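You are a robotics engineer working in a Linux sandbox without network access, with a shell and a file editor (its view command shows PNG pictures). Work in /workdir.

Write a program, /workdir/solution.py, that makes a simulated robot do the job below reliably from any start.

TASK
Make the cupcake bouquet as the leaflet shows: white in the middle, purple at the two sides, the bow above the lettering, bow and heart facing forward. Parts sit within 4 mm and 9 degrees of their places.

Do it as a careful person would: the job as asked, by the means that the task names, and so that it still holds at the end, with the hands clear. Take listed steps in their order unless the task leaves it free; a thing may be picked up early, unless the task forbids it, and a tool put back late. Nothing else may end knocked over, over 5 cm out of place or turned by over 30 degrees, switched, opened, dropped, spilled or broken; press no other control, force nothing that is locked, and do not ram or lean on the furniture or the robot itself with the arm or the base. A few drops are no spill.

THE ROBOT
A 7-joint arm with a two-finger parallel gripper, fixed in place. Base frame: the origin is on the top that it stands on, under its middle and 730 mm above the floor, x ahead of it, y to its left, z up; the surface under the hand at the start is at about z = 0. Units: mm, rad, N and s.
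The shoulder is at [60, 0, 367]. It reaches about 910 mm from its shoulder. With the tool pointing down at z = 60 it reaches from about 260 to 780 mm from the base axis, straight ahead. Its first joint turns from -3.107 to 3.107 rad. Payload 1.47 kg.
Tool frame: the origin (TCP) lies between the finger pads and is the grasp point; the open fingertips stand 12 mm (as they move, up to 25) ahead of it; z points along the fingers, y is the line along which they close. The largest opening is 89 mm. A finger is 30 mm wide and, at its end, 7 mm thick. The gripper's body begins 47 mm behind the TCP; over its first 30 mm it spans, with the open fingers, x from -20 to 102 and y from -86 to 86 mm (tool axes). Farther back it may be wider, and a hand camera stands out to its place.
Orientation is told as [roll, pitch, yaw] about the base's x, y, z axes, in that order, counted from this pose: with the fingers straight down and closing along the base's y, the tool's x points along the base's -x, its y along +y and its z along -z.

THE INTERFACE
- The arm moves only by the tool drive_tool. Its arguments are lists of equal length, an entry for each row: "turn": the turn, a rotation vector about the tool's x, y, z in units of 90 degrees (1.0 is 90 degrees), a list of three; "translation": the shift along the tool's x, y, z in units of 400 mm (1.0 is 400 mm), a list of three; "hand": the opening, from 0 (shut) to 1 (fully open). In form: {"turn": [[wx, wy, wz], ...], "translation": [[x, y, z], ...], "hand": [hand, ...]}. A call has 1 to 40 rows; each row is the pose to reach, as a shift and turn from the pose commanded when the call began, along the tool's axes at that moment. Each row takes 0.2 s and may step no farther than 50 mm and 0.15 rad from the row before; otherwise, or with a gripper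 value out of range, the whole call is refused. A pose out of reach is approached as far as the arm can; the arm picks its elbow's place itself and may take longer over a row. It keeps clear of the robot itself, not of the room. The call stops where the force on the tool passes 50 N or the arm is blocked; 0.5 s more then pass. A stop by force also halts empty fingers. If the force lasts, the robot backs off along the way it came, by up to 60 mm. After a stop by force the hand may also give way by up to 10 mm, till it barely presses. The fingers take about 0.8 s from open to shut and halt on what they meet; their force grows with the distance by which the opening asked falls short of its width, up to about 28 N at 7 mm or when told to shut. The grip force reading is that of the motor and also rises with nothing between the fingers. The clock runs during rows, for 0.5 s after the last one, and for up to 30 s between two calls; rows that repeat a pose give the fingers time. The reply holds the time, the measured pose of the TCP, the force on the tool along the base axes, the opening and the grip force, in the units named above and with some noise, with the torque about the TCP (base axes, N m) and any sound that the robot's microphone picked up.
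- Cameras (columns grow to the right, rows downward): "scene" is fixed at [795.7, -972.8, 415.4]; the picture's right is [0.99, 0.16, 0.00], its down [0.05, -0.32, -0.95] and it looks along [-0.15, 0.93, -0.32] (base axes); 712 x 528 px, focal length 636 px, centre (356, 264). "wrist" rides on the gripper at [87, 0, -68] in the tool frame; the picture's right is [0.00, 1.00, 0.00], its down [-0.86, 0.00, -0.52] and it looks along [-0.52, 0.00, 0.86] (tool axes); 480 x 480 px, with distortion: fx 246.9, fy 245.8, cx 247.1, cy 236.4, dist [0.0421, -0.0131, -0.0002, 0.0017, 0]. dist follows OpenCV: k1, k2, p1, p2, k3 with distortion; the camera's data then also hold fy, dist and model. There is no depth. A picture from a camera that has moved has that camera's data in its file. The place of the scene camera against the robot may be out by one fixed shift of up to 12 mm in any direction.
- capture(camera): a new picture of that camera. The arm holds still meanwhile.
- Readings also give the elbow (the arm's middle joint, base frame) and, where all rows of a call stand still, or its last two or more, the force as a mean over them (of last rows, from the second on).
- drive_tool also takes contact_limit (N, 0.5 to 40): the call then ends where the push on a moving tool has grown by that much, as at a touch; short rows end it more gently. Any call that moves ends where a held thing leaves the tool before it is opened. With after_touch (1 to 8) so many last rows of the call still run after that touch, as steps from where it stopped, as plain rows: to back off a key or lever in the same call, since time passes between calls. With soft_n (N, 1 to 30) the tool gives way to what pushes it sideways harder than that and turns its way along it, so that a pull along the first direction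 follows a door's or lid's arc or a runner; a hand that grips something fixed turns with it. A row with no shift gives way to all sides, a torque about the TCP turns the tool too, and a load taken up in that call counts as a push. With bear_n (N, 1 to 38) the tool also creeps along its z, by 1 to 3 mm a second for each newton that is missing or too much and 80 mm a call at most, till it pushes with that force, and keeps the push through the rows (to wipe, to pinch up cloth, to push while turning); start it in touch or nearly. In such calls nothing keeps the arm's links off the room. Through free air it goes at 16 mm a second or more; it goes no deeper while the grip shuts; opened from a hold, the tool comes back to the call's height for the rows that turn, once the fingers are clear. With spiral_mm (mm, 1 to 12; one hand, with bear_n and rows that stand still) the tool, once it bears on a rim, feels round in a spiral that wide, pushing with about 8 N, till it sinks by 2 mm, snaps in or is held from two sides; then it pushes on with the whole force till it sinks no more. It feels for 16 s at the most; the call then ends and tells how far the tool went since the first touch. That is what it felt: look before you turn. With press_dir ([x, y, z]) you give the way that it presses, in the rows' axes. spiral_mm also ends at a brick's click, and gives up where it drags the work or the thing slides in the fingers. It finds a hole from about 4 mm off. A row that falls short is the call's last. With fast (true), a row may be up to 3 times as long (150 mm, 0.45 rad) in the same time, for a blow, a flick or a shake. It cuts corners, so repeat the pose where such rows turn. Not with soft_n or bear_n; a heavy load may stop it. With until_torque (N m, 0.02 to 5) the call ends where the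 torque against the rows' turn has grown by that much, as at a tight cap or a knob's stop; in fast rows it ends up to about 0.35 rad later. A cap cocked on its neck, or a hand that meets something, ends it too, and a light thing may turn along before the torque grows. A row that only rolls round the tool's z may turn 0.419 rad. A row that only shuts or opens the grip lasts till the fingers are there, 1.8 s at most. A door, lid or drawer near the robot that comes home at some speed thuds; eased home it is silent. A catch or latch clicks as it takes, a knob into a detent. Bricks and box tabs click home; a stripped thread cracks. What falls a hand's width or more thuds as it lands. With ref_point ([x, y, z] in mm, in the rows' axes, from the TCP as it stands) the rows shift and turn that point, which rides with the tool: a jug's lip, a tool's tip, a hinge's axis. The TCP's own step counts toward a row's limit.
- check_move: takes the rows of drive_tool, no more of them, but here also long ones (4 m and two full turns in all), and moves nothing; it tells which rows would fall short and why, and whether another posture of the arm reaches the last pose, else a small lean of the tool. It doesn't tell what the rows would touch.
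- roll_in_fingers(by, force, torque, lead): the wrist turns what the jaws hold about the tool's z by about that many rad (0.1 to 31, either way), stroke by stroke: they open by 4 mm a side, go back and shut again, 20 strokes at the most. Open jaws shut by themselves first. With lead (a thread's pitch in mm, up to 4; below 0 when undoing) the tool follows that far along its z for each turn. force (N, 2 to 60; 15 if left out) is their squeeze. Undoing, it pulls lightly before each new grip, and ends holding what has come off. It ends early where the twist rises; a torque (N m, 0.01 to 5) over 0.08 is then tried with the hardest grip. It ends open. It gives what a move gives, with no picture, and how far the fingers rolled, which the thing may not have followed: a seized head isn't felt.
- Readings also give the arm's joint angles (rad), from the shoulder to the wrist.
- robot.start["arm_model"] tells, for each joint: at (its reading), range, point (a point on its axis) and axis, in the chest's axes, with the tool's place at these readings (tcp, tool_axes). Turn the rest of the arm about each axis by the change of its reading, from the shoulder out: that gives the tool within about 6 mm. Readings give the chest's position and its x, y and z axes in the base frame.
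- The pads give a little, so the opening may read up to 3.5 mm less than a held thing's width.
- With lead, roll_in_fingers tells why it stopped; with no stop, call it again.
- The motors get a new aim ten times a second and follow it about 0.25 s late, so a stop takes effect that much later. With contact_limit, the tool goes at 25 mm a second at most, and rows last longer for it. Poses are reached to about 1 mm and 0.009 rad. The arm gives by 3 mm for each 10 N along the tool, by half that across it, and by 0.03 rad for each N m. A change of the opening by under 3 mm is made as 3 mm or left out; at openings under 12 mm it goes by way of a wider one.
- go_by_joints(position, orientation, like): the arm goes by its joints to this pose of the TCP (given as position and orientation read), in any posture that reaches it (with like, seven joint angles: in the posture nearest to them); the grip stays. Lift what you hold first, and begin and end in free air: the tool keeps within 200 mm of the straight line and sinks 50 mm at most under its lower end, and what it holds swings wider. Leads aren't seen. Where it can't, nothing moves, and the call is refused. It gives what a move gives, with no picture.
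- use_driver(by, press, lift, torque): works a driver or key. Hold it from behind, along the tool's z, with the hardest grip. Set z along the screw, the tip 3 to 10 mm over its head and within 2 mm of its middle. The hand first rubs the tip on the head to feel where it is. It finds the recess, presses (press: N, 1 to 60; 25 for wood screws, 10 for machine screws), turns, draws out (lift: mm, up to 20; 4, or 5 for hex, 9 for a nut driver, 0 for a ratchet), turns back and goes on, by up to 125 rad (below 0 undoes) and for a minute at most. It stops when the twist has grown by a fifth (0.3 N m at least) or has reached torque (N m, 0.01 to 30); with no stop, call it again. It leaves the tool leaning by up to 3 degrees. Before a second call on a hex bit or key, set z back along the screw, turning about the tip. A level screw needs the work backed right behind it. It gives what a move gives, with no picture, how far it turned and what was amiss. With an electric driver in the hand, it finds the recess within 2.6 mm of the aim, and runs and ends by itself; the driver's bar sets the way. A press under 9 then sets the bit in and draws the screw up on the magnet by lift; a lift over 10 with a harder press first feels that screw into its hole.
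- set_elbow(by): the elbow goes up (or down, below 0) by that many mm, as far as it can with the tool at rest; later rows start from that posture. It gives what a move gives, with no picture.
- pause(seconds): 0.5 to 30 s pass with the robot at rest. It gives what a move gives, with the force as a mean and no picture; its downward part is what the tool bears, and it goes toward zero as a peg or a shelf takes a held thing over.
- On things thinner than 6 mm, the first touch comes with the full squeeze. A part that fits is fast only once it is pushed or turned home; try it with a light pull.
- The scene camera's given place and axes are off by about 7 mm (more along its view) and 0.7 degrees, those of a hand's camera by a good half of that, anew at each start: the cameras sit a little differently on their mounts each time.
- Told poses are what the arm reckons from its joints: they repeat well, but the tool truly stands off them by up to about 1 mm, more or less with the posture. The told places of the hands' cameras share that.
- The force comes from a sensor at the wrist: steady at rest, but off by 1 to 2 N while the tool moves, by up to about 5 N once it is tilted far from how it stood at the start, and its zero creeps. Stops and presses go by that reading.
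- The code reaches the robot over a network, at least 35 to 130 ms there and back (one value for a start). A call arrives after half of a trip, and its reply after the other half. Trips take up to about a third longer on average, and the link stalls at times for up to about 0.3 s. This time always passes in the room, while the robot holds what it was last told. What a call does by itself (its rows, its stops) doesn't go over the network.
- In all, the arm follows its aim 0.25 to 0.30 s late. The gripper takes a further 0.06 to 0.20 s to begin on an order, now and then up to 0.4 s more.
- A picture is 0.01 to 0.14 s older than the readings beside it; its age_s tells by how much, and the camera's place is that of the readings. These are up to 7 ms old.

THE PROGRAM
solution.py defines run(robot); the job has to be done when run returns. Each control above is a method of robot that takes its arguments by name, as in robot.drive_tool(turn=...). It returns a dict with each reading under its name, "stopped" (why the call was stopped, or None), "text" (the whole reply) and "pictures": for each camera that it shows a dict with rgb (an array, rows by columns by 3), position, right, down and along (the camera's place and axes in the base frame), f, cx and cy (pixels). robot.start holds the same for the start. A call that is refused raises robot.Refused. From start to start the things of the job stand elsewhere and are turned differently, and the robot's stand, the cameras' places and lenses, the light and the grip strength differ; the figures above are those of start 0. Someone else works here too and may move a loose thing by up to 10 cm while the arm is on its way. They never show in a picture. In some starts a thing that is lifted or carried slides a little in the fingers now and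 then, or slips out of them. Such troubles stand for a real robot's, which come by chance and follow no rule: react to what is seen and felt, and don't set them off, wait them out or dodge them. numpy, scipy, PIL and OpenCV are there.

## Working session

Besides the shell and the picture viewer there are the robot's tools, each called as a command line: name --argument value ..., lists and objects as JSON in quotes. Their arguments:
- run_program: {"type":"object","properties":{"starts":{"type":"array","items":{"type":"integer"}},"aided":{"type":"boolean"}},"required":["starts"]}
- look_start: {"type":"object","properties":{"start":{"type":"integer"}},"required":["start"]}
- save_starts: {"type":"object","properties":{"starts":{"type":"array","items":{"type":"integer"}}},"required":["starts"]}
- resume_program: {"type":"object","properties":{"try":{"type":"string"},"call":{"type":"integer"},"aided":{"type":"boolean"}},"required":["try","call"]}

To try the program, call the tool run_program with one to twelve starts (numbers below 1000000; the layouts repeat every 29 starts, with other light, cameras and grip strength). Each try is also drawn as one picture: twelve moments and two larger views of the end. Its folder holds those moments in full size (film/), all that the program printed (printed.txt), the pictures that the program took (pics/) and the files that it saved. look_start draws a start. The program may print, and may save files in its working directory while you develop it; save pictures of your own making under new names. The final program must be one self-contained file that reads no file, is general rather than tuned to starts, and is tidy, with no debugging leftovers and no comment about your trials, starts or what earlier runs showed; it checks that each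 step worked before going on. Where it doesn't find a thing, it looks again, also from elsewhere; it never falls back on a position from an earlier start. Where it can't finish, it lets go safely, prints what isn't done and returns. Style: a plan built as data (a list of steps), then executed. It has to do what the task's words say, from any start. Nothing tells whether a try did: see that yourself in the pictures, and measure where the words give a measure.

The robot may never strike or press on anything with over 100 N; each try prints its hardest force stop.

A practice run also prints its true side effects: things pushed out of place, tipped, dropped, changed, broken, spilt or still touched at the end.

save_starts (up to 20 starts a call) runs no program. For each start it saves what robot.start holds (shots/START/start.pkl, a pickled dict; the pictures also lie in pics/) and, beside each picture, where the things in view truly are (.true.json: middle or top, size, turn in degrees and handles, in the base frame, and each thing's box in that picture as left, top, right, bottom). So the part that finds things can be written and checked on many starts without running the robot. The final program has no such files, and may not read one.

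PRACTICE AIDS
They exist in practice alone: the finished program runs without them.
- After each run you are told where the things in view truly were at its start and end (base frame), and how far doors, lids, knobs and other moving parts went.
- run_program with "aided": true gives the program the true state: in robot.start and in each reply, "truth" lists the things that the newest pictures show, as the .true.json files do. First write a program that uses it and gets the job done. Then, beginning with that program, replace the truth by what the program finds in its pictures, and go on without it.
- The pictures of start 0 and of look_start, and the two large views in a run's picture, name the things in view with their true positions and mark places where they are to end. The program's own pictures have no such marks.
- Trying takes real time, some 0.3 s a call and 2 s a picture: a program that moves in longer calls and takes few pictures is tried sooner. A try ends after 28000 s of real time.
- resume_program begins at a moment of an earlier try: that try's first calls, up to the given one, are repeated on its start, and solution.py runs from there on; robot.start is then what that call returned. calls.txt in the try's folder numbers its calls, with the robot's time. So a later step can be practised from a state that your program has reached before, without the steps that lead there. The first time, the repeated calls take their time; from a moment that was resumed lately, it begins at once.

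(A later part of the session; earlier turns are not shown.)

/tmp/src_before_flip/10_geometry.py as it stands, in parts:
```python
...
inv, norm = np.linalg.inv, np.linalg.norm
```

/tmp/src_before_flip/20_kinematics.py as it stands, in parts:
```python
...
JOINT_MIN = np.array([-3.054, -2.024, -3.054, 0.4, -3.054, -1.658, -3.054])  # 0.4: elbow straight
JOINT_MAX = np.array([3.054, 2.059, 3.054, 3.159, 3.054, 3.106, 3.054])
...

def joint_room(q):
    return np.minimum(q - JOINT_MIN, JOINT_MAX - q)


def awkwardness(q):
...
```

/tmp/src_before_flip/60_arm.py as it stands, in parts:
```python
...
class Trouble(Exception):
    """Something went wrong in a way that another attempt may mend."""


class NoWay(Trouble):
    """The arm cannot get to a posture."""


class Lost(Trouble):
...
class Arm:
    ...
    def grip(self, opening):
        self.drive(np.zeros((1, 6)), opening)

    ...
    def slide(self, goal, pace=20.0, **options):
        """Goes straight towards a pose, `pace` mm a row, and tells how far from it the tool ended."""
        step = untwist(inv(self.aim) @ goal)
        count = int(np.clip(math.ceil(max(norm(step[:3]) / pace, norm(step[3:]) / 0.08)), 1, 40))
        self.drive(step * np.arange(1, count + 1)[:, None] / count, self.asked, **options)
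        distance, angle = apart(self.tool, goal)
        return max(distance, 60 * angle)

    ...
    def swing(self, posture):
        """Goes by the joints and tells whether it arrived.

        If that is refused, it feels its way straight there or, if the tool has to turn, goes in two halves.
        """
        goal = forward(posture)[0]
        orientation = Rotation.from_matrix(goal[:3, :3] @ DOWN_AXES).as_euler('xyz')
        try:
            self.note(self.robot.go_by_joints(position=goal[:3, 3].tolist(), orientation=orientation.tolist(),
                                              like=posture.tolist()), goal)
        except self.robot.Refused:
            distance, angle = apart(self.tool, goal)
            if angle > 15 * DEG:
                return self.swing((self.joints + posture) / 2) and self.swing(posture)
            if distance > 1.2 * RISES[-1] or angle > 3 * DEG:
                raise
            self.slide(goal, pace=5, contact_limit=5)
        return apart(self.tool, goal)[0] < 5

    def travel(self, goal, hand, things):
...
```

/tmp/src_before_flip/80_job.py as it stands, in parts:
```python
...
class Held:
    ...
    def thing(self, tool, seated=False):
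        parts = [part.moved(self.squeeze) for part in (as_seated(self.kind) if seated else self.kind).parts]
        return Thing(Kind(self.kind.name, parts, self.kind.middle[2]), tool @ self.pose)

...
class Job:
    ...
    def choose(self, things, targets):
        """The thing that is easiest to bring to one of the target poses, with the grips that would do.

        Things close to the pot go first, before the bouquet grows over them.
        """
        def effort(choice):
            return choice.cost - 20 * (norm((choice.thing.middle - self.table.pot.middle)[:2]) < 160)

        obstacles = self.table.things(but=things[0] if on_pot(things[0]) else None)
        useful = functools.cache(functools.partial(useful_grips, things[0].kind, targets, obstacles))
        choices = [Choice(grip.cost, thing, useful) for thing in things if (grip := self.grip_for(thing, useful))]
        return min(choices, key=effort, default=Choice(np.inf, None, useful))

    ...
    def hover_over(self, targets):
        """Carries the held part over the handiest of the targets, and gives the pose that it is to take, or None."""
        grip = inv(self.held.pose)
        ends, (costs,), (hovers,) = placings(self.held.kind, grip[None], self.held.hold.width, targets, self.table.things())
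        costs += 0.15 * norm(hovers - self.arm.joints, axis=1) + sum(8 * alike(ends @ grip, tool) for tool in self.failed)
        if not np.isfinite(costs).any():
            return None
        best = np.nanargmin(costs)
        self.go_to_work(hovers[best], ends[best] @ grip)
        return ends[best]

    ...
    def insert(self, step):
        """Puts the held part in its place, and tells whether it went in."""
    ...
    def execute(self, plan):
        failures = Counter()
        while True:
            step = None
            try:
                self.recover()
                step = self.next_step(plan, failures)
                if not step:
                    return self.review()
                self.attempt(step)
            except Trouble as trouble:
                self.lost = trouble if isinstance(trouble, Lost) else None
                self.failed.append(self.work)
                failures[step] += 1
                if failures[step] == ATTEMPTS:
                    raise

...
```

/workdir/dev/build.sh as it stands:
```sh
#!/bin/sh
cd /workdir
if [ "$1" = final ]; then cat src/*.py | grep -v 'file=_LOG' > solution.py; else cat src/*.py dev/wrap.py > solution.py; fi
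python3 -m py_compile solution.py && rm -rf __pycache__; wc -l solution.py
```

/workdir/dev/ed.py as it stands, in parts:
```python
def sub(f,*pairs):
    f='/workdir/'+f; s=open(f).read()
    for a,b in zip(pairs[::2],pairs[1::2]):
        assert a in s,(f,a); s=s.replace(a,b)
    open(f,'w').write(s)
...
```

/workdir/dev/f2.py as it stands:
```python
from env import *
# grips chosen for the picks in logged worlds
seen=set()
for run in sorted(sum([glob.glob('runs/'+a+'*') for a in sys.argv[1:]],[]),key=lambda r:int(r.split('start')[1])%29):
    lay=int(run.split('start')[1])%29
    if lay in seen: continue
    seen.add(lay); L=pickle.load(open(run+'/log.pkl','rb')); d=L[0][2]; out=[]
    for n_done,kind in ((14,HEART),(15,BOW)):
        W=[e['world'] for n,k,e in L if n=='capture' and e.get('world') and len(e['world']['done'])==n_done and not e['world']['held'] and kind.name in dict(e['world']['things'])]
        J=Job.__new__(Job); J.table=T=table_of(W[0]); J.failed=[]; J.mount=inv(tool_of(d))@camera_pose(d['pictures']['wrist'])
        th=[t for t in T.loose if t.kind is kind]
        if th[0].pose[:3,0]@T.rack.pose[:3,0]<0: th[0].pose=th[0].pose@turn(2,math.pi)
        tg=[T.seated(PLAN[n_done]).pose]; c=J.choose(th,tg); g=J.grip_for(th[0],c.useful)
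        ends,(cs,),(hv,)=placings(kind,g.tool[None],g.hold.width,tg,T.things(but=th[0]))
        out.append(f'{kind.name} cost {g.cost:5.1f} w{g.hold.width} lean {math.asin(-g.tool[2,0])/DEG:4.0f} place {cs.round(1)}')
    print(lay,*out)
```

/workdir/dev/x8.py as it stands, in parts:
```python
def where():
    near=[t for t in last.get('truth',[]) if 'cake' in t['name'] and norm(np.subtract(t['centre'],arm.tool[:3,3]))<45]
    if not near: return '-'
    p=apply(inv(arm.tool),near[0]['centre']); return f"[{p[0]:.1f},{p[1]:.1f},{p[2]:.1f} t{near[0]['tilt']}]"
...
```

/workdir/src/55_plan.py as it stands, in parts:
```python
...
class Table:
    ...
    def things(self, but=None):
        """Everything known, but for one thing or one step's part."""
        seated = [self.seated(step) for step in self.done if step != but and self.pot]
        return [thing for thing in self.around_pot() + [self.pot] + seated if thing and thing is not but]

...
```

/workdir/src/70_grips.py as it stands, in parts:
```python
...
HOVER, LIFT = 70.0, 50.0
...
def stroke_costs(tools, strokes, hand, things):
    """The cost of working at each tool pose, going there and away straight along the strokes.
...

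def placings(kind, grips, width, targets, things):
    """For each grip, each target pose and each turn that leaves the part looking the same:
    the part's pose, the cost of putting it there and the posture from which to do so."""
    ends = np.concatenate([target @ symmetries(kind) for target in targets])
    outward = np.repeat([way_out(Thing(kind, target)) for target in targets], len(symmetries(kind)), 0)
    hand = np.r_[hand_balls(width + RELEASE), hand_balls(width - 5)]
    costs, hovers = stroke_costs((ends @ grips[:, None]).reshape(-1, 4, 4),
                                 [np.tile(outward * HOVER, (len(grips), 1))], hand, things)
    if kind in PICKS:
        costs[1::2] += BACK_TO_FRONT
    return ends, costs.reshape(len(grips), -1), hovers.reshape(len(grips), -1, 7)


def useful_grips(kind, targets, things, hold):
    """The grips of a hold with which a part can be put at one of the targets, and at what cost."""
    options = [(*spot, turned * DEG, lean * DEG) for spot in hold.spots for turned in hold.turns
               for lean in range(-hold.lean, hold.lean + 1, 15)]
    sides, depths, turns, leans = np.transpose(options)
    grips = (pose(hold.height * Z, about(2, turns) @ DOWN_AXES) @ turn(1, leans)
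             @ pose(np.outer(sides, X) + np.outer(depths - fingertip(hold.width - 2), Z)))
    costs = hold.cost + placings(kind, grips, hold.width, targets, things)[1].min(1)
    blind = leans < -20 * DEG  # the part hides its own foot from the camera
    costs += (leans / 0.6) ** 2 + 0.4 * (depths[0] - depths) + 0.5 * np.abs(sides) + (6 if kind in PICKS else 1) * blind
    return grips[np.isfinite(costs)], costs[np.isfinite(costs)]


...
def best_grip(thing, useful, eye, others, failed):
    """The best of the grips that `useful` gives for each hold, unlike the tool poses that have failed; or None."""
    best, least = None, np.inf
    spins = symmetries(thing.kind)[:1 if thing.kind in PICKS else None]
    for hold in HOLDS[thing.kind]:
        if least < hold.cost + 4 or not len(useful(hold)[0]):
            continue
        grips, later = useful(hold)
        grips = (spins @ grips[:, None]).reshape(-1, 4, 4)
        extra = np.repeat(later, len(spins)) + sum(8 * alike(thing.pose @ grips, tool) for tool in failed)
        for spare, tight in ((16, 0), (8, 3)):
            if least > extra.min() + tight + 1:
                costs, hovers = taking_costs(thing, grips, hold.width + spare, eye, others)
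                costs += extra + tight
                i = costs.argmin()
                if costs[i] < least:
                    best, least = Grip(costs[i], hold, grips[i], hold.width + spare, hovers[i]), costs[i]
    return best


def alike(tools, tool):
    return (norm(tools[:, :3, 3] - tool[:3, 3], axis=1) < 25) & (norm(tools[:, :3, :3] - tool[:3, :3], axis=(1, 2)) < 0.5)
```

```bash
cd /workdir && cat dev/ed.py && python3 - <<'E'
import sys; sys.path.insert(0,'dev')
from ed import *
sub('20_kinematics.py','''def joint_room(q):
    return np.minimum(q - JOINT_MIN, JOINT_MAX - q)
''','''def joint_room(q):
    """How far each joint is from its ends. With the upper arm rolled, the forearm meets the shoulder sooner."""
    return np.minimum(q - JOINT_MIN, JOINT_MAX - q - 0.2 * np.abs(q[..., 2:3]) * np.eye(7)[3])
''')
sub('60_arm.py','''    """Something went wrong in a way that another attempt may mend."""
''','''    """Something went wrong in a way that another attempt may mend."""
    blame = 8  # the cost that it adds to the tool pose aimed at
''','''    """The arm cannot get to a posture."""
''','''    """The arm cannot get to a posture."""
    blame = 25
''','''                raise
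            self.slide(goal, pace=5, contact_limit=5)
''','''                raise
            if self.slide(goal, pace=5, contact_limit=5) > 5 and not self.stopped:
                raise
''')
sub('70_grips.py','''def placings(kind, grips, width, targets, things):''','''def distrust(tools, failed):
    """What tool poses cost for being like those that have led to trouble; too much of it rules them out."""
    costs = np.zeros(len(tools))
    for tool, blame in failed:
        off = tools - tool
        costs += blame * ((norm(off[:, :3, 3], axis=1) < 25) & (norm(off[:, :3, :3], axis=(1, 2)) < 0.5))
    return np.where(costs > 40, np.inf, costs)


def placings(kind, grips, width, targets, things, failed):''',
'''    costs, hovers = stroke_costs((ends @ grips[:, None]).reshape(-1, 4, 4),
                                 [np.tile(outward * HOVER, (len(grips), 1))], hand, things)
''','''    tools = (ends @ grips[:, None]).reshape(-1, 4, 4)
    costs, hovers = stroke_costs(tools, [np.tile(outward * HOVER, (len(grips), 1))], hand, things)
    costs += distrust(tools, failed)
''','def useful_grips(kind, targets, things, hold):','def useful_grips(kind, targets, things, failed, hold):',
'placings(kind, grips, hold.width, targets, things)[1]','placings(kind, grips, hold.width, targets, things, failed)[1]',
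'sum(8 * alike(thing.pose @ grips, tool) for tool in failed)','distrust(thing.pose @ grips, failed)',
'''


def alike(tools, tool):
    return (norm(tools[:, :3, 3] - tool[:3, 3], axis=1) < 25) & (norm(tools[:, :3, :3] - tool[:3, :3], axis=(1, 2)) < 0.5)
''','\n')
sub('80_job.py','useful_grips, things[0].kind, targets, obstacles))','useful_grips, things[0].kind, targets, obstacles, self.failed))',
'''        ends, (costs,), (hovers,) = placings(self.held.kind, grip[None], self.held.hold.width, targets, self.table.things())
        costs += 0.15 * norm(hovers - self.arm.joints, axis=1) + sum(8 * alike(ends @ grip, tool) for tool in self.failed)
''','''        ends, (costs,), (hovers,) = placings(self.held.kind, grip[None], self.held.hold.width, targets,
                                             self.table.things(), self.failed)
        costs += 0.15 * norm(hovers - self.arm.joints, axis=1)
''','self.failed.append(self.work)','self.failed.append((self.work, trouble.blame))')
E
sed -i 's/T.things(but=th\[0\]))$/T.things(but=th[0]),[])/' dev/f2.py && sed -i "s/place {cs.round(1)}')/place {cs.round(1)}'+(f' {hv[cs.argmin()].round(1)}' if cs.min()>7 else ''))/" dev/f2.py && python3 dev/f2.py 045 047 053 054
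```

```text
def sub(f,*pairs):
    f='/workdir/'+f; s=open(f).read()
    for a,b in zip(pairs[::2],pairs[1::2]):
        assert a in s,(f,a); s=s.replace(a,b)
    open(f,'w').write(s)
def between(f,a,b,new):
    f='/workdir/'+f; s=open(f).read(); i=s.index(a); j=s.index(b,i) if b else len(s); open(f,'w').write(s[:i]+new+s[j:])Traceback (most recent call last):
  File "<stdin>", line 3, in <module>
  File "/workdir/dev/ed.py", line 2, in sub
    f='/workdir/'+f; s=open(f).read()
                       ~~~~^^^
FileNotFoundError: [Errno 2] No such file or directory: '/workdir/20_kinematics.py'
Traceback (most recent call last):
  File "/workdir/dev/f2.py", line 14, in <module>
    ends,(cs,),(hv,)=placings(kind,g.tool[None],g.hold.width,tg,T.things(but=th[0]),[])
                     ~~~~~~~~^^^^^^^^^^^^^^^^^^^^^^^^^^^^^^^^^^^^^^^^^^^^^^^^^^^^^^^^^^
TypeError: placings() takes 5 positional arguments but 6 were given
```

```bash
cd /workdir && python3 - <<'E'
import sys; sys.path.insert(0,'dev')
from ed import *
sub('src/20_kinematics.py','''def joint_room(q):
    return np.minimum(q - JOINT_MIN, JOINT_MAX - q)
''','''def joint_room(q):
    """How far each joint is from its ends. With the upper arm rolled, the forearm meets the shoulder sooner."""
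    return np.minimum(q - JOINT_MIN, JOINT_MAX - q - 0.2 * np.abs(q[..., 2:3]) * np.eye(7)[3])
''')
sub('src/60_arm.py','''    """Something went wrong in a way that another attempt may mend."""
''','''    """Something went wrong in a way that another attempt may mend."""
    blame = 8  # the cost that it adds to the tool pose aimed at
''','''    """The arm cannot get to a posture."""
''','''    """The arm cannot get to a posture."""
    blame = 25
''','''                raise
            self.slide(goal, pace=5, contact_limit=5)
''','''                raise
            if self.slide(goal, pace=5, contact_limit=5) > 5 and not self.stopped:
                raise
''')
sub('src/70_grips.py','''def placings(kind, grips, width, targets, things):''','''def distrust(tools, failed):
    """What tool poses cost for being like those that have led to trouble; too much of it rules them out."""
    costs = np.zeros(len(tools))
    for tool, blame in failed:
        off = tools - tool
        costs += blame * ((norm(off[:, :3, 3], axis=1) < 25) & (norm(off[:, :3, :3], axis=(1, 2)) < 0.5))
    return np.where(costs > 40, np.inf, costs)


def placings(kind, grips, width, targets, things, failed):''',
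'''    costs, hovers = stroke_costs((ends @ grips[:, None]).reshape(-1, 4, 4),
                                 [np.tile(outward * HOVER, (len(grips), 1))], hand, things)
''','''    tools = (ends @ grips[:, None]).reshape(-1, 4, 4)
    costs, hovers = stroke_costs(tools, [np.tile(outward * HOVER, (len(grips), 1))], hand, things)
    costs += distrust(tools, failed)
''','def useful_grips(kind, targets, things, hold):','def useful_grips(kind, targets, things, failed, hold):',
'placings(kind, grips, hold.width, targets, things)[1]','placings(kind, grips, hold.width, targets, things, failed)[1]',
'sum(8 * alike(thing.pose @ grips, tool) for tool in failed)','distrust(thing.pose @ grips, failed)',
'''


def alike(tools, tool):
    return (norm(tools[:, :3, 3] - tool[:3, 3], axis=1) < 25) & (norm(tools[:, :3, :3] - tool[:3, :3], axis=(1, 2)) < 0.5)
''','\n')
sub('src/80_job.py','useful_grips, things[0].kind, targets, obstacles))','useful_grips, things[0].kind, targets, obstacles, self.failed))',
'''        ends, (costs,), (hovers,) = placings(self.held.kind, grip[None], self.held.hold.width, targets, self.table.things())
        costs += 0.15 * norm(hovers - self.arm.joints, axis=1) + sum(8 * alike(ends @ grip, tool) for tool in self.failed)
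''','''        ends, (costs,), (hovers,) = placings(self.held.kind, grip[None], self.held.hold.width, targets,
                                             self.table.things(), self.failed)
        costs += 0.15 * norm(hovers - self.arm.joints, axis=1)
''','self.failed.append(self.work)','self.failed.append((self.work, trouble.blame))')
E
python3 dev/f2.py 045 047 053 054
```

```text
0 heart cost   1.6 w12 lean   -0 place [ 0.7 20.5] bow cost   2.4 w14 lean   15 place [ 1.4 23. ]
1 heart cost   1.2 w12 lean  -15 place [ 0.6 22.3] bow cost   3.0 w14 lean   15 place [ 2.1 30.1]
2 heart cost   7.1 w12 lean  -45 place [ 3.9 22. ] bow cost   3.1 w14 lean  -30 place [ 1.7 21.3]
3 heart cost   2.1 w12 lean  -30 place [ 0.9 21.1] bow cost   4.3 w14 lean  -15 place [3.7 inf]
4 heart cost   1.3 w12 lean  -15 place [ 0.8 21.5] bow cost   9.5 w55 lean  -45 place [3.8 inf]
5 heart cost   1.3 w12 lean  -15 place [ 0.7 20.6] bow cost   5.5 w14 lean  -15 place [ 5.  21.9]
6 heart cost   2.2 w12 lean  -30 place [ 0.8 21.3] bow cost  12.3 w14 lean   -0 place [ 8.8 31. ] [ 0.9 -0.   0.3  2.8  2.1 -0.8 -2.1]
7 heart cost   2.7 w12 lean  -30 place [ 1.5 21.5] bow cost   3.3 w14 lean   -0 place [ 2.8 22.2]
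8 heart cost   1.1 w12 lean   -0 place [ 0.7 20.9] bow cost   1.6 w14 lean   -0 place [ 1.3 21.2]
9 heart cost   1.4 w12 lean  -15 place [ 0.8 24.9] bow cost   1.7 w14 lean   -0 place [ 1.3 21.2]
10 heart cost   4.9 w12 lean  -45 place [ 1.2 23. ] bow cost   7.3 w14 lean  -45 place [ 3.3 21.4]
11 heart cost   2.1 w12 lean  -30 place [ 0.8 20.9] bow cost  12.4 w55 lean  -15 place [8.7 inf] [ 1.6  0.3 -0.4  2.8  2.1 -0.8 -0.2]
12 heart cost   1.2 w12 lean  -15 place [ 0.7 20.8] bow cost   1.8 w14 lean   -0 place [ 1.4 21.3]
13 heart cost   1.9 w12 lean   15 place [ 0.6 20.9] bow cost   1.6 w14 lean   -0 place [ 1.2 21.4]
14 heart cost   2.3 w12 lean  -30 place [ 0.9 21. ] bow cost  11.2 w55 lean  -15 place [7.7 inf] [ 1.2  0.3  0.1  2.7  2.2 -1.  -0.1]
15 heart cost   1.0 w12 lean   -0 place [ 0.6 20.6] bow cost   3.5 w14 lean   15 place [ 3. inf]
16 heart cost   1.2 w12 lean  -15 place [ 0.6 21.7] bow cost   2.3 w14 lean   -0 place [ 2.  21.9]
17 heart cost   1.6 w12 lean   15 place [ 0.5 21.8] bow cost   2.1 w14 lean   -0 place [ 1.4 21.2]
18 heart cost   2.3 w12 lean  -30 place [ 1.  20.9] bow cost   2.1 w14 lean   -0 place [ 1.7 21.5]
19 heart cost   1.4 w12 lean  -15 place [ 0.8 20.7] bow cost   4.9 w14 lean   -0 place [ 4.1 25.4]
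20 heart cost  24.1 w12 lean  -45 place [ inf 21.2] [-1.2  0.3  0.1  2.1  1.1  0.7 -1.9] bow cost   5.6 w14 lean  -30 place [ 4.2 22.1]
21 heart cost   2.1 w12 lean  -30 place [ 0.9 22.6] bow cost   8.2 w14 lean  -60 place [1.8 inf]
22 heart cost   9.5 w12 lean  -15 place [ 8.9 22.5] [-0.3 -0.6  0.2  2.7 -2.7 -0.9  2. ] bow cost   1.6 w14 lean   -0 place [ 1.3 21.2]
23 heart cost   1.4 w12 lean  -15 place [ 0.8 24.4] bow cost   1.6 w14 lean   -0 place [ 1.2 21.3]
24 heart cost   2.9 w12 lean  -30 place [ 1.5 21. ] bow cost   4.5 w14 lean   -0 place [ 4.2 24.9]
25 heart cost   1.5 w12 lean   -0 place [ 0.7 20.6] bow cost   3.5 w14 lean  -30 place [1.6 inf]
26 heart cost   2.1 w12 lean  -30 place [ 0.9 21.1] bow cost   7.1 w14 lean  -45 place [1.5 inf]
27 heart cost   1.6 w12 lean  -15 place [ 0.7 25.4] bow cost   1.8 w14 lean   15 place [ 1.2 21.5]
28 heart cost   1.2 w12 lean  -15 place [ 0.6 20.8] bow cost   2.2 w14 lean  -15 place [ 1.6 25.5]
```

```bash
cd /workdir && dev/build.sh && python3 -c "import ast;ast.parse(open('solution.py').read())"
```

```text
1960 solution.py
```

run_program --starts '[151,180,156,149,159,167,152,166,171,145]'

```text
start 151: the program ran to its end; ended at 645 s after 466 calls; force stops 0; side effects: none; picture: runs/055_start151/film.png
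truly, at the start (base frame, mm): bouquet pot middle [463.0, -109.0, 59.0], turned -120.0 degrees; green stem cup middle [576.0, 279.0, 19.0], turned 52.0 degrees; green stem cup middle [406.0, 211.0, 19.0], turned -82.0 degrees; green stem cup middle [694.0, 162.0, 27.0], turned -31.0 degrees; green stem cup middle [604.0, 104.0, 29.0], turned -136.0 degrees; green stem cup middle [555.0, 55.0, 29.0], turned -136.0 degrees; green stem cup middle [606.0, 2.0, 29.0], turned -136.0 degrees; green stem cup middle [699.0, 16.0, 16.0], turned -149.0 degrees; white rose cupcake middle [165.0, -195.0, 28.0], turned 131.0 degrees; purple rose cupcake middle [306.0, -371.0, 24.0], turned -61.0 degrees; pink rose cupcake middle [217.0, -149.0, 28.0], turned -135.0 degrees; pink rose cupcake middle [59.0, -287.0, 28.0], turned -88.0 degrees; purple rose cupcake middle [295.0, -225.0, 28.0], turned 87.0 degrees; pink rose cupcake middle [112.0, -241.0, 28.0], turned 6.0 degrees; pink rose cupcake middle [213.0, -251.0, 28.0], turned 53.0 degrees; pink bow pick middle [756.0, 149.0, 55.0], turned -136.0 degrees
truly, at the end (base frame, mm): bouquet pot middle [463.0, -109.0, 59.0], turned -120.0 degrees; green stem cup middle [400.0, -110.0, 99.0], turned -169.0 degrees; green stem cup middle [500.0, -53.0, 99.0], turned -125.0 degrees; green stem cup middle [466.0, -110.0, 117.0], turned 31.0 degrees; green stem cup middle [432.0, -168.0, 99.0], turned 107.0 degrees; green stem cup middle [532.0, -111.0, 99.0], turned 139.0 degrees; green stem cup middle [499.0, -168.0, 99.0], turned -109.0 degrees; green stem cup middle [433.0, -53.0, 99.0], turned 32.0 degrees; white rose cupcake middle [467.0, -111.0, 145.0], turned 144.0 degrees; purple rose cupcake middle [507.0, -42.0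, 124.0], turned 4.0 degrees; pink rose cupcake middle [386.0, -110.0, 124.0], turned 165.0 degrees; pink rose cupcake middle [505.0, -180.0, 124.0], turned 40.0 degrees; purple rose cupcake middle [425.0, -179.0, 124.0], turned 91.0 degrees; pink rose cupcake middle [426.0, -41.0, 124.0], turned 125.0 degrees; pink rose cupcake middle [546.0, -111.0, 124.0], turned 52.0 degrees; pink bow pick middle [382.0, -62.0, 112.0], turned -120.0 degrees

start 180: the program ran to its end; ended at 661 s after 472 calls; force stops 0; side effects: none; picture: runs/055_start180/film.png
truly, at the start (base frame, mm): bouquet pot middle [463.0, -109.0, 59.0], turned -120.0 degrees; green stem cup middle [576.0, 279.0, 19.0], turned 52.0 degrees; green stem cup middle [406.0, 211.0, 19.0], turned -82.0 degrees; green stem cup middle [694.0, 162.0, 27.0], turned -31.0 degrees; green stem cup middle [604.0, 104.0, 29.0], turned -136.0 degrees; green stem cup middle [555.0, 55.0, 29.0], turned -136.0 degrees; green stem cup middle [606.0, 2.0, 29.0], turned -136.0 degrees; green stem cup middle [699.0, 16.0, 16.0], turned -149.0 degrees; white rose cupcake middle [165.0, -195.0, 28.0], turned 131.0 degrees; purple rose cupcake middle [306.0, -371.0, 24.0], turned -61.0 degrees; pink rose cupcake middle [217.0, -149.0, 28.0], turned -135.0 degrees; purple rose cupcake middle [295.0, -225.0, 28.0], turned 87.0 degrees; pink rose cupcake middle [112.0, -241.0, 28.0], turned 6.0 degrees; pink rose cupcake middle [213.0, -251.0, 28.0], turned 53.0 degrees; pink bow pick middle [756.0, 149.0, 55.0], turned -136.0 degrees; red heart pick middle [810.0, 202.0, 76.0], turned -136.0 degrees
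truly, at the end (base frame, mm): bouquet pot middle [463.0, -109.0, 59.0], turned -120.0 degrees; green stem cup middle [432.0, -168.0, 99.0], turned -63.0 degrees; green stem cup middle [433.0, -53.0, 99.0], turned -135.0 degrees; green stem cup middle [400.0, -110.0, 99.0], turned 63.0 degrees; green stem cup middle [499.0, -168.0, 99.0], turned -150.0 degrees; green stem cup middle [500.0, -53.0, 99.0], turned 174.0 degrees; green stem cup middle [532.0, -111.0, 99.0], turned 161.0 degrees; green stem cup middle [466.0, -110.0, 117.0], turned 83.0 degrees; white rose cupcake middle [466.0, -110.0, 145.0], turned 131.0 degrees; purple rose cupcake middle [425.0, -180.0, 124.0], turned -22.0 degrees; pink rose cupcake middle [386.0, -110.0, 124.0], turned 179.0 degrees; pink rose cupcake middle [506.0, -180.0, 124.0], turned 44.0 degrees; purple rose cupcake middle [507.0, -42.0, 124.0], turned 118.0 degrees; pink rose cupcake middle [427.0, -41.0, 124.0], turned 129.0 degrees; pink rose cupcake middle [546.0, -111.0, 124.0], turned 66.0 degrees; pink bow pick middle [382.0, -62.0, 112.0], turned 60.0 degrees

start 156: the program ran to its end; ended at 745 s after 511 calls; force stops 0; side effects: none; picture: runs/055_start156/film.png
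truly, at the start (base frame, mm): bouquet pot middle [442.0, -74.0, 59.0], turned -135.0 degrees; green stem cup middle [726.0, 307.0, 15.0], turned 149.0 degrees; green stem cup middle [475.0, 322.0, 19.0], turned 139.0 degrees; green stem cup middle [721.0, 113.0, 29.0], turned -133.0 degrees; green stem cup middle [396.0, 229.0, 19.0], turned -72.0 degrees; green stem cup middle [265.0, 89.0, 19.0], turned -51.0 degrees; green stem cup middle [638.0, -21.0, 20.0], turned 138.0 degrees; green stem cup middle [645.0, 111.0, 24.0], turned 20.0 degrees; white rose cupcake middle [175.0, -172.0, 28.0], turned 148.0 degrees; purple rose cupcake middle [230.0, -316.0, 26.0], turned -115.0 degrees; pink rose cupcake middle [211.0, -112.0, 28.0], turned -118.0 degrees; pink rose cupcake middle [101.0, -291.0, 28.0], turned -71.0 degrees; purple rose cupcake middle [292.0, -127.0, 28.0], turned -23.0 degrees; pink rose cupcake middle [138.0, -232.0, 28.0], turned 23.0 degrees; pink rose cupcake middle [417.0, -243.0, 24.0], turned -7.0 degrees; pink bow pick middle [769.0, 164.0, 55.0], turned -133.0 degrees
truly, at the end (base frame, mm): bouquet pot middle [442.0, -74.0, 59.0], turned -135.0 degrees; green stem cup middle [491.0, -29.0, 99.0], turned 93.0 degrees; green stem cup middle [398.0, -124.0, 99.0], turned 81.0 degrees; green stem cup middle [462.0, -141.0, 99.0], turned -150.0 degrees; green stem cup middle [380.0, -60.0, 99.0], turned 133.0 degrees; green stem cup middle [427.0, -13.0, 99.0], turned -89.0 degrees; green stem cup middle [509.0, -94.0, 99.0], turned 100.0 degrees; green stem cup middle [445.0, -76.0, 117.0], turned -121.0 degrees; white rose cupcake middle [446.0, -77.0, 145.0], turned 151.0 degrees; purple rose cupcake middle [501.0, -20.0,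 124.0], turned -68.0 degrees; pink rose cupcake middle [367.0, -56.0, 124.0], turned -78.0 degrees; pink rose cupcake middle [522.0, -97.0, 124.0], turned 105.0 degrees; purple rose cupcake middle [389.0, -135.0, 124.0], turned 36.0 degrees; pink rose cupcake middle [423.0, 0.0, 124.0], turned 141.0 degrees; pink rose cupcake middle [465.0, -154.0, 124.0], turned 43.0 degrees; pink bow pick middle [376.0, -9.0, 112.0], turned -135.0 degrees

start 149: the program ran to its end; ended at 674 s after 481 calls; force stops 0; side effects: none; picture: runs/055_start149/film.png
truly, at the start (base frame, mm): bouquet pot middle [317.0, 241.0, 59.0], turned -79.0 degrees; green stem cup middle [158.0, 710.0, 27.0], turned 109.0 degrees; green stem cup middle [109.0, 639.0, 20.0], turned -135.0 degrees; green stem cup middle [196.0, 551.0, 29.0], turned -105.0 degrees; green stem cup middle [91.0, 546.0, 27.0], turned -34.0 degrees; green stem cup middle [160.0, 274.0, 19.0], turned 88.0 degrees; green stem cup middle [321.0, 385.0, 19.0], turned 178.0 degrees; green stem cup middle [349.0, 466.0, 19.0], turned -129.0 degrees; white rose cupcake middle [190.0, -7.0, 28.0], turned -177.0 degrees; purple rose cupcake middle [267.0, -73.0, 28.0], turned -130.0 degrees; pink rose cupcake middle [66.0, 247.0, 24.0], turned 154.0 degrees; pink rose cupcake middle [251.0, -165.0, 28.0], turned -91.0 degrees; purple rose cupcake middle [261.0, 66.0, 28.0], turned 11.0 degrees; pink rose cupcake middle [193.0, -77.0, 28.0], turned 58.0 degrees; pink rose cupcake middle [264.0, -4.0, 28.0], turned 105.0 degrees; pink bow pick middle [214.0, 619.0, 55.0], turned -105.0 degrees
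truly, at the end (base frame, mm): bouquet pot middle [317.0, 241.0, 59.0], turned -79.0 degrees; green stem cup middle [308.0, 306.0, 99.0], turned 85.0 degrees; green stem cup middle [270.0, 198.0, 99.0], turned -114.0 degrees; green stem cup middle [371.0, 284.0, 99.0], turned -49.0 degrees; green stem cup middle [321.0, 241.0, 117.0], turned -114.0 degrees; green stem cup middle [258.0, 263.0, 99.0], turned 95.0 degrees; green stem cup middle [333.0, 176.0, 99.0], turned 152.0 degrees; green stem cup middle [383.0, 219.0, 99.0], turned -131.0 degrees; white rose cupcake middle [321.0, 242.0, 145.0], turned -154.0 degrees; purple rose cupcake middle [306.0, 320.0, 124.0], turned -46.0 degrees; pink rose cupcake middle [245.0, 268.0, 124.0], turned 131.0 degrees; pink rose cupcake middle [381.0, 294.0, 124.0], turned -74.0 degrees; purple rose cupcake middle [335.0, 163.0, 124.0], turned -2.0 degrees; pink rose cupcake middle [259.0, 190.0, 124.0], turned 157.0 degrees; pink rose cupcake middle [396.0, 215.0, 124.0], turned 152.0 degrees; pink bow pick middle [225.0, 224.0, 112.0], turned -80.0 degrees

start 159: the program ran to its end; ended at 691 s after 480 calls; force stops 0; side effects: none; picture: runs/055_start159/film.png
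truly, at the start (base frame, mm): bouquet pot middle [405.0, -31.0, 59.0], turned -135.0 degrees; green stem cup middle [595.0, 361.0, 19.0], turned 149.0 degrees; green stem cup middle [678.0, 137.0, 29.0], turned -112.0 degrees; green stem cup middle [747.0, 110.0, 29.0], turned -112.0 degrees; green stem cup middle [652.0, 73.0, 29.0], turned -112.0 degrees; green stem cup middle [626.0, 8.0, 29.0], turned -112.0 degrees; green stem cup middle [662.0, -53.0, 15.0], turned -1.0 degrees; green stem cup middle [721.0, 45.0, 29.0], turned -112.0 degrees; white rose cupcake middle [209.0, -167.0, 28.0], turned 131.0 degrees; purple rose cupcake middle [273.0, -365.0, 24.0], turned 43.0 degrees; pink rose cupcake middle [261.0, -120.0, 28.0], turned -135.0 degrees; pink rose cupcake middle [104.0, -259.0, 28.0], turned -88.0 degrees; purple rose cupcake middle [493.0, -139.0, 24.0], turned -149.0 degrees; pink rose cupcake middle [156.0, -213.0, 28.0], turned 6.0 degrees; pink rose cupcake middle [287.0, -203.0, 28.0], turned 145.0 degrees; pink bow pick middle [773.0, 175.0, 55.0], turned -112.0 degrees
truly, at the end (base frame, mm): bouquet pot middle [405.0, -31.0, 59.0], turned -135.0 degrees; green stem cup middle [360.0, -81.0, 99.0], turned 44.0 degrees; green stem cup middle [389.0, 31.0, 99.0], turned -112.0 degrees; green stem cup middle [407.0, -33.0, 117.0], turned -71.0 degrees; green stem cup middle [471.0, -50.0, 99.0], turned -91.0 degrees; green stem cup middle [425.0, -97.0, 99.0], turned 172.0 degrees; green stem cup middle [343.0, -17.0, 99.0], turned 55.0 degrees; green stem cup middle [454.0, 14.0, 99.0], turned -75.0 degrees; white rose cupcake middle [408.0, -34.0, 145.0], turned 142.0 degrees; purple rose cupcake middle [351.0, -91.0, 124.0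], turned 127.0 degrees; pink rose cupcake middle [330.0, -14.0, 124.0], turned -34.0 degrees; pink rose cupcake middle [429.0, -110.0, 124.0], turned 11.0 degrees; purple rose cupcake middle [463.0, 23.0, 124.0], turned -105.0 degrees; pink rose cupcake middle [386.0, 44.0, 124.0], turned 84.0 degrees; pink rose cupcake middle [484.0, -53.0, 124.0], turned -121.0 degrees; pink bow pick middle [338.0, 35.0, 112.0], turned -135.0 degrees

start 167: the program ran to its end; ended at 805 s after 571 calls; force stops 0; side effects: none; picture: runs/055_start167/film.png
truly, at the start (base frame, mm): bouquet pot middle [299.0, 33.0, 59.0], turned 49.0 degrees; green stem cup middle [530.0, 322.0, 19.0], turned 125.0 degrees; green stem cup middle [446.0, 275.0, 19.0], turned -161.0 degrees; green stem cup middle [598.0, 166.0, 29.0], turned -135.0 degrees; green stem cup middle [496.0, 169.0, 29.0], turned -135.0 degrees; green stem cup middle [446.0, 119.0, 29.0], turned -135.0 degrees; green stem cup middle [568.0, -128.0, 19.0], turned -24.0 degrees; green stem cup middle [548.0, 117.0, 29.0], turned -135.0 degrees; white rose cupcake middle [150.0, -155.0, 28.0], turned 137.0 degrees; purple rose cupcake middle [271.0, -399.0, 24.0], turned -48.0 degrees; pink rose cupcake middle [198.0, -104.0, 28.0], turned -129.0 degrees; pink rose cupcake middle [54.0, -256.0, 28.0], turned -82.0 degrees; purple rose cupcake middle [394.0, -193.0, 24.0], turned 149.0 degrees; pink rose cupcake middle [102.0, -206.0, 28.0], turned 12.0 degrees; pink rose cupcake middle [296.0, -297.0, 24.0], turned 53.0 degrees; pink bow pick middle [647.0, 216.0, 55.0], turned -135.0 degrees
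truly, at the end (base frame, mm): bouquet pot middle [299.0, 33.0, 59.0], turned 49.0 degrees; green stem cup middle [340.0, 85.0, 99.0], turned 120.0 degrees; green stem cup middle [254.0, -15.0, 99.0], turned -179.0 degrees; green stem cup middle [297.0, 35.0, 117.0], turned -12.0 degrees; green stem cup middle [232.0, 48.0, 99.0], turned -38.0 degrees; green stem cup middle [275.0, 98.0, 99.0], turned 172.0 degrees; green stem cup middle [319.0, -27.0, 99.0], turned 49.0 degrees; green stem cup middle [362.0, 23.0, 99.0], turned -77.0 degrees; white rose cupcake middle [298.0, 35.0, 145.0], turned 166.0 degrees; purple rose cupcake middle [349.0, 96.0, 124.0], turned 36.0 degrees; pink rose cupcake middle [376.0, 20.0, 124.0], turned -61.0 degrees; pink rose cupcake middle [218.0, 50.0, 124.0], turned 128.0 degrees; purple rose cupcake middle [244.0, -25.0, 124.0], turned 112.0 degrees; pink rose cupcake middle [324.0, -41.0, 124.0], turned 95.0 degrees; pink rose cupcake middle [271.0, 111.0, 124.0], turned 156.0 degrees; pink bow pick middle [370.0, -28.0, 112.0], turned 49.0 degrees

start 152: the program ran to its end; ended at 596 s after 428 calls; force stops 0; side effects: none; picture: runs/055_start152/film.png
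truly, at the start (base frame, mm): bouquet pot middle [339.0, 144.0, 59.0], turned -121.0 degrees; green stem cup middle [608.0, 414.0, 29.0], turned -125.0 degrees; green stem cup middle [567.0, 357.0, 29.0], turned -125.0 degrees; green stem cup middle [699.0, 198.0, 19.0], turned -161.0 degrees; green stem cup middle [527.0, 300.0, 29.0], turned -125.0 degrees; green stem cup middle [486.0, 242.0, 29.0], turned -125.0 degrees; green stem cup middle [478.0, -3.0, 19.0], turned 3.0 degrees; green stem cup middle [646.0, 122.0, 19.0], turned 18.0 degrees; white rose cupcake middle [216.0, -87.0, 28.0], turned 126.0 degrees; purple rose cupcake middle [185.0, -229.0, 28.0], turned -144.0 degrees; pink rose cupcake middle [273.0, -46.0, 28.0], turned -140.0 degrees; pink rose cupcake middle [102.0, -168.0, 28.0], turned -93.0 degrees; purple rose cupcake middle [539.0, -78.0, 24.0], turned 150.0 degrees; pink rose cupcake middle [159.0, -127.0, 28.0], turned 1.0 degrees; pink rose cupcake middle [311.0, -128.0, 28.0], turned 174.0 degrees; pink bow pick middle [668.0, 371.0, 55.0], turned -125.0 degrees
truly, at the end (base frame, mm): bouquet pot middle [339.0, 144.0, 59.0], turned -121.0 degrees; green stem cup middle [342.0, 142.0, 117.0], turned 148.0 degrees; green stem cup middle [275.0, 143.0, 99.0], turned 13.0 degrees; green stem cup middle [376.0, 199.0, 99.0], turned -97.0 degrees; green stem cup middle [309.0, 200.0, 99.0], turned -138.0 degrees; green stem cup middle [374.0, 84.0, 99.0], turned -160.0 degrees; green stem cup middle [307.0, 85.0, 99.0], turned 15.0 degrees; green stem cup middle [408.0, 141.0, 99.0], turned 68.0 degrees; white rose cupcake middle [343.0, 142.0, 145.0], turned -166.0 degrees; purple rose cupcake middle [300.0, 74.0, 124.0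], turned -44.0 degrees; pink rose cupcake middle [380.0, 72.0, 124.0], turned -111.0 degrees; pink rose cupcake middle [303.0, 212.0, 124.0], turned 54.0 degrees; purple rose cupcake middle [383.0, 210.0, 124.0], turned -132.0 degrees; pink rose cupcake middle [262.0, 143.0, 124.0], turned 141.0 degrees; pink rose cupcake middle [421.0, 141.0, 124.0], turned -104.0 degrees; pink bow pick middle [258.0, 192.0, 112.0], turned -121.0 degrees

start 166: the program ran to its end; ended at 693 s after 479 calls; force stops 0; side effects: none; picture: runs/055_start166/film.png
truly, at the start (base frame, mm): bouquet pot middle [373.0, -149.0, 59.0], turned -87.0 degrees; green stem cup middle [787.0, -200.0, 27.0], turned 149.0 degrees; green stem cup middle [660.0, -188.0, 20.0], turned 170.0 degrees; green stem cup middle [662.0, -289.0, 29.0], turned 176.0 degrees; green stem cup middle [598.0, -12.0, 19.0], turned 5.0 degrees; green stem cup middle [544.0, -101.0, 19.0], turned -162.0 degrees; green stem cup middle [522.0, -280.0, 29.0], turned 176.0 degrees; green stem cup middle [592.0, -285.0, 29.0], turned 176.0 degrees; white rose cupcake middle [170.0, -186.0, 28.0], turned 90.0 degrees; purple rose cupcake middle [78.0, -310.0, 26.0], turned 39.0 degrees; pink rose cupcake middle [240.0, -186.0, 28.0], turned -176.0 degrees; pink rose cupcake middle [-59.0, -242.0, 24.0], turned 111.0 degrees; purple rose cupcake middle [240.0, -260.0, 28.0], turned -82.0 degrees; pink rose cupcake middle [100.0, -186.0, 28.0], turned -35.0 degrees; pink rose cupcake middle [246.0, -362.0, 24.0], turned -157.0 degrees; pink bow pick middle [732.0, -294.0, 55.0], turned 176.0 degrees
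truly, at the end (base frame, mm): bouquet pot middle [373.0, -149.0, 59.0], turned -87.0 degrees; green stem cup middle [320.0, -185.0, 99.0], turned -70.0 degrees; green stem cup middle [376.0, -149.0, 117.0], turned -137.0 degrees; green stem cup middle [317.0, -118.0, 99.0], turned -35.0 degrees; green stem cup middle [432.0, -113.0, 99.0], turned -70.0 degrees; green stem cup middle [373.0, -83.0, 99.0], turned -167.0 degrees; green stem cup middle [435.0, -179.0, 99.0], turned -103.0 degrees; green stem cup middle [379.0, -215.0, 99.0], turned 149.0 degrees; white rose cupcake middle [377.0, -150.0, 145.0], turned 153.0 degrees; purple rose cupcake middle [372.0, -69.0, 124.0], turned 117.0 degrees; pink rose cupcake middle [444.0, -106.0, 124.0], turned -84.0 degrees; pink rose cupcake middle [305.0, -112.0, 124.0], turned -137.0 degrees; purple rose cupcake middle [379.0, -229.0, 124.0], turned -37.0 degrees; pink rose cupcake middle [309.0, -192.0, 124.0], turned -168.0 degrees; pink rose cupcake middle [447.0, -186.0, 124.0], turned -151.0 degrees; pink bow pick middle [279.0, -154.0, 112.0], turned -87.0 degrees

start 171: the program ran to its end; ended at 730 s after 514 calls; force stops 0; side effects: none; picture: runs/055_start171/film.png
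truly, at the start (base frame, mm): bouquet pot middle [330.0, 131.0, 59.0], turned -39.0 degrees; green stem cup middle [554.0, 430.0, 19.0], turned -167.0 degrees; green stem cup middle [662.0, 304.0, 29.0], turned -152.0 degrees; green stem cup middle [696.0, 239.0, 29.0], turned -152.0 degrees; green stem cup middle [464.0, 318.0, 19.0], turned -33.0 degrees; green stem cup middle [508.0, 123.0, 19.0], turned 42.0 degrees; green stem cup middle [572.0, 173.0, 29.0], turned -152.0 degrees; green stem cup middle [634.0, 206.0, 29.0], turned -152.0 degrees; white rose cupcake middle [227.0, -123.0, 28.0], turned 137.0 degrees; purple rose cupcake middle [212.0, -269.0, 28.0], turned 172.0 degrees; pink rose cupcake middle [275.0, -72.0, 28.0], turned -129.0 degrees; pink rose cupcake middle [131.0, -225.0, 28.0], turned -82.0 degrees; purple rose cupcake middle [402.0, -27.0, 24.0], turned 89.0 degrees; pink rose cupcake middle [179.0, -174.0, 28.0], turned 12.0 degrees; pink rose cupcake middle [385.0, -137.0, 26.0], turned 169.0 degrees; pink bow pick middle [758.0, 271.0, 55.0], turned -152.0 degrees
truly, at the end (base frame, mm): bouquet pot middle [330.0, 131.0, 59.0], turned -39.0 degrees; green stem cup middle [394.0, 157.0, 99.0], turned -135.0 degrees; green stem cup middle [321.0, 68.0, 99.0], turned -118.0 degrees; green stem cup middle [332.0, 134.0, 117.0], turned 93.0 degrees; green stem cup middle [270.0, 110.0, 99.0], turned -111.0 degrees; green stem cup middle [280.0, 176.0, 99.0], turned 85.0 degrees; green stem cup middle [342.0, 199.0, 99.0], turned 174.0 degrees; green stem cup middle [383.0, 92.0, 99.0], turned 159.0 degrees; white rose cupcake middle [333.0, 135.0, 145.0], turned -131.0 degrees; purple rose cupcake middle [270.0, 184.0, 124.0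], turned -97.0 degrees; pink rose cupcake middle [257.0, 106.0, 124.0], turned -105.0 degrees; pink rose cupcake middle [407.0, 162.0, 124.0], turned 30.0 degrees; purple rose cupcake middle [394.0, 83.0, 124.0], turned 109.0 degrees; pink rose cupcake middle [319.0, 55.0, 124.0], turned 78.0 degrees; pink rose cupcake middle [344.0, 213.0, 124.0], turned 180.0 degrees; pink bow pick middle [271.0, 58.0, 112.0], turned -39.0 degrees

start 145: the program ran to its end; ended at 693 s after 486 calls; force stops 0; side effects: none; picture: runs/055_start145/film.png
truly, at the start (base frame, mm): bouquet pot middle [533.0, -34.0, 59.0], turned -42.0 degrees; green stem cup middle [156.0, 225.0, 27.0], turned -65.0 degrees; green stem cup middle [195.0, 69.0, 19.0], turned 160.0 degrees; green stem cup middle [329.0, 173.0, 29.0], turned -45.0 degrees; green stem cup middle [264.0, 7.0, 19.0], turned 113.0 degrees; green stem cup middle [355.0, -27.0, 15.0], turned 151.0 degrees; green stem cup middle [601.0, 147.0, 19.0], turned 73.0 degrees; green stem cup middle [378.0, 124.0, 29.0], turned -45.0 degrees; white rose cupcake middle [616.0, -304.0, 28.0], turned -149.0 degrees; purple rose cupcake middle [760.0, -113.0, 24.0], turned 64.0 degrees; pink rose cupcake middle [580.0, -243.0, 28.0], turned -55.0 degrees; pink rose cupcake middle [792.0, -420.0, 26.0], turned -169.0 degrees; purple rose cupcake middle [650.0, -174.0, 28.0], turned 1.0 degrees; pink rose cupcake middle [652.0, -364.0, 28.0], turned 86.0 degrees; pink rose cupcake middle [680.0, -266.0, 28.0], turned 133.0 degrees; pink bow pick middle [279.0, 223.0, 55.0], turned -45.0 degrees
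truly, at the end (base frame, mm): bouquet pot middle [533.0, -34.0, 59.0], turned -42.0 degrees; green stem cup middle [535.0, -32.0, 117.0], turned -147.0 degrees; green stem cup middle [472.0, -52.0, 99.0], turned 72.0 degrees; green stem cup middle [549.0, 33.0, 99.0], turned -68.0 degrees; green stem cup middle [486.0, 13.0, 99.0], turned 101.0 degrees; green stem cup middle [522.0, -97.0, 99.0], turned 139.0 degrees; green stem cup middle [585.0, -76.0, 99.0], turned 32.0 degrees; green stem cup middle [599.0, -11.0, 99.0], turned -114.0 degrees; white rose cupcake middle [537.0, -32.0, 145.0], turned -134.0 degrees; purple rose cupcake middle [595.0, -85.0, 124.0], turned 48.0 degrees; pink rose cupcake middle [552.0, 47.0, 124.0], turned 3.0 degrees; pink rose cupcake middle [519.0, -110.0, 124.0], turned -19.0 degrees; purple rose cupcake middle [477.0, 23.0, 124.0], turned 53.0 degrees; pink rose cupcake middle [612.0, -7.0, 124.0], turned 136.0 degrees; pink rose cupcake middle [460.0, -56.0, 124.0], turned 71.0 degrees; pink bow pick middle [470.0, -103.0, 112.0], turned -42.0 degrees
```

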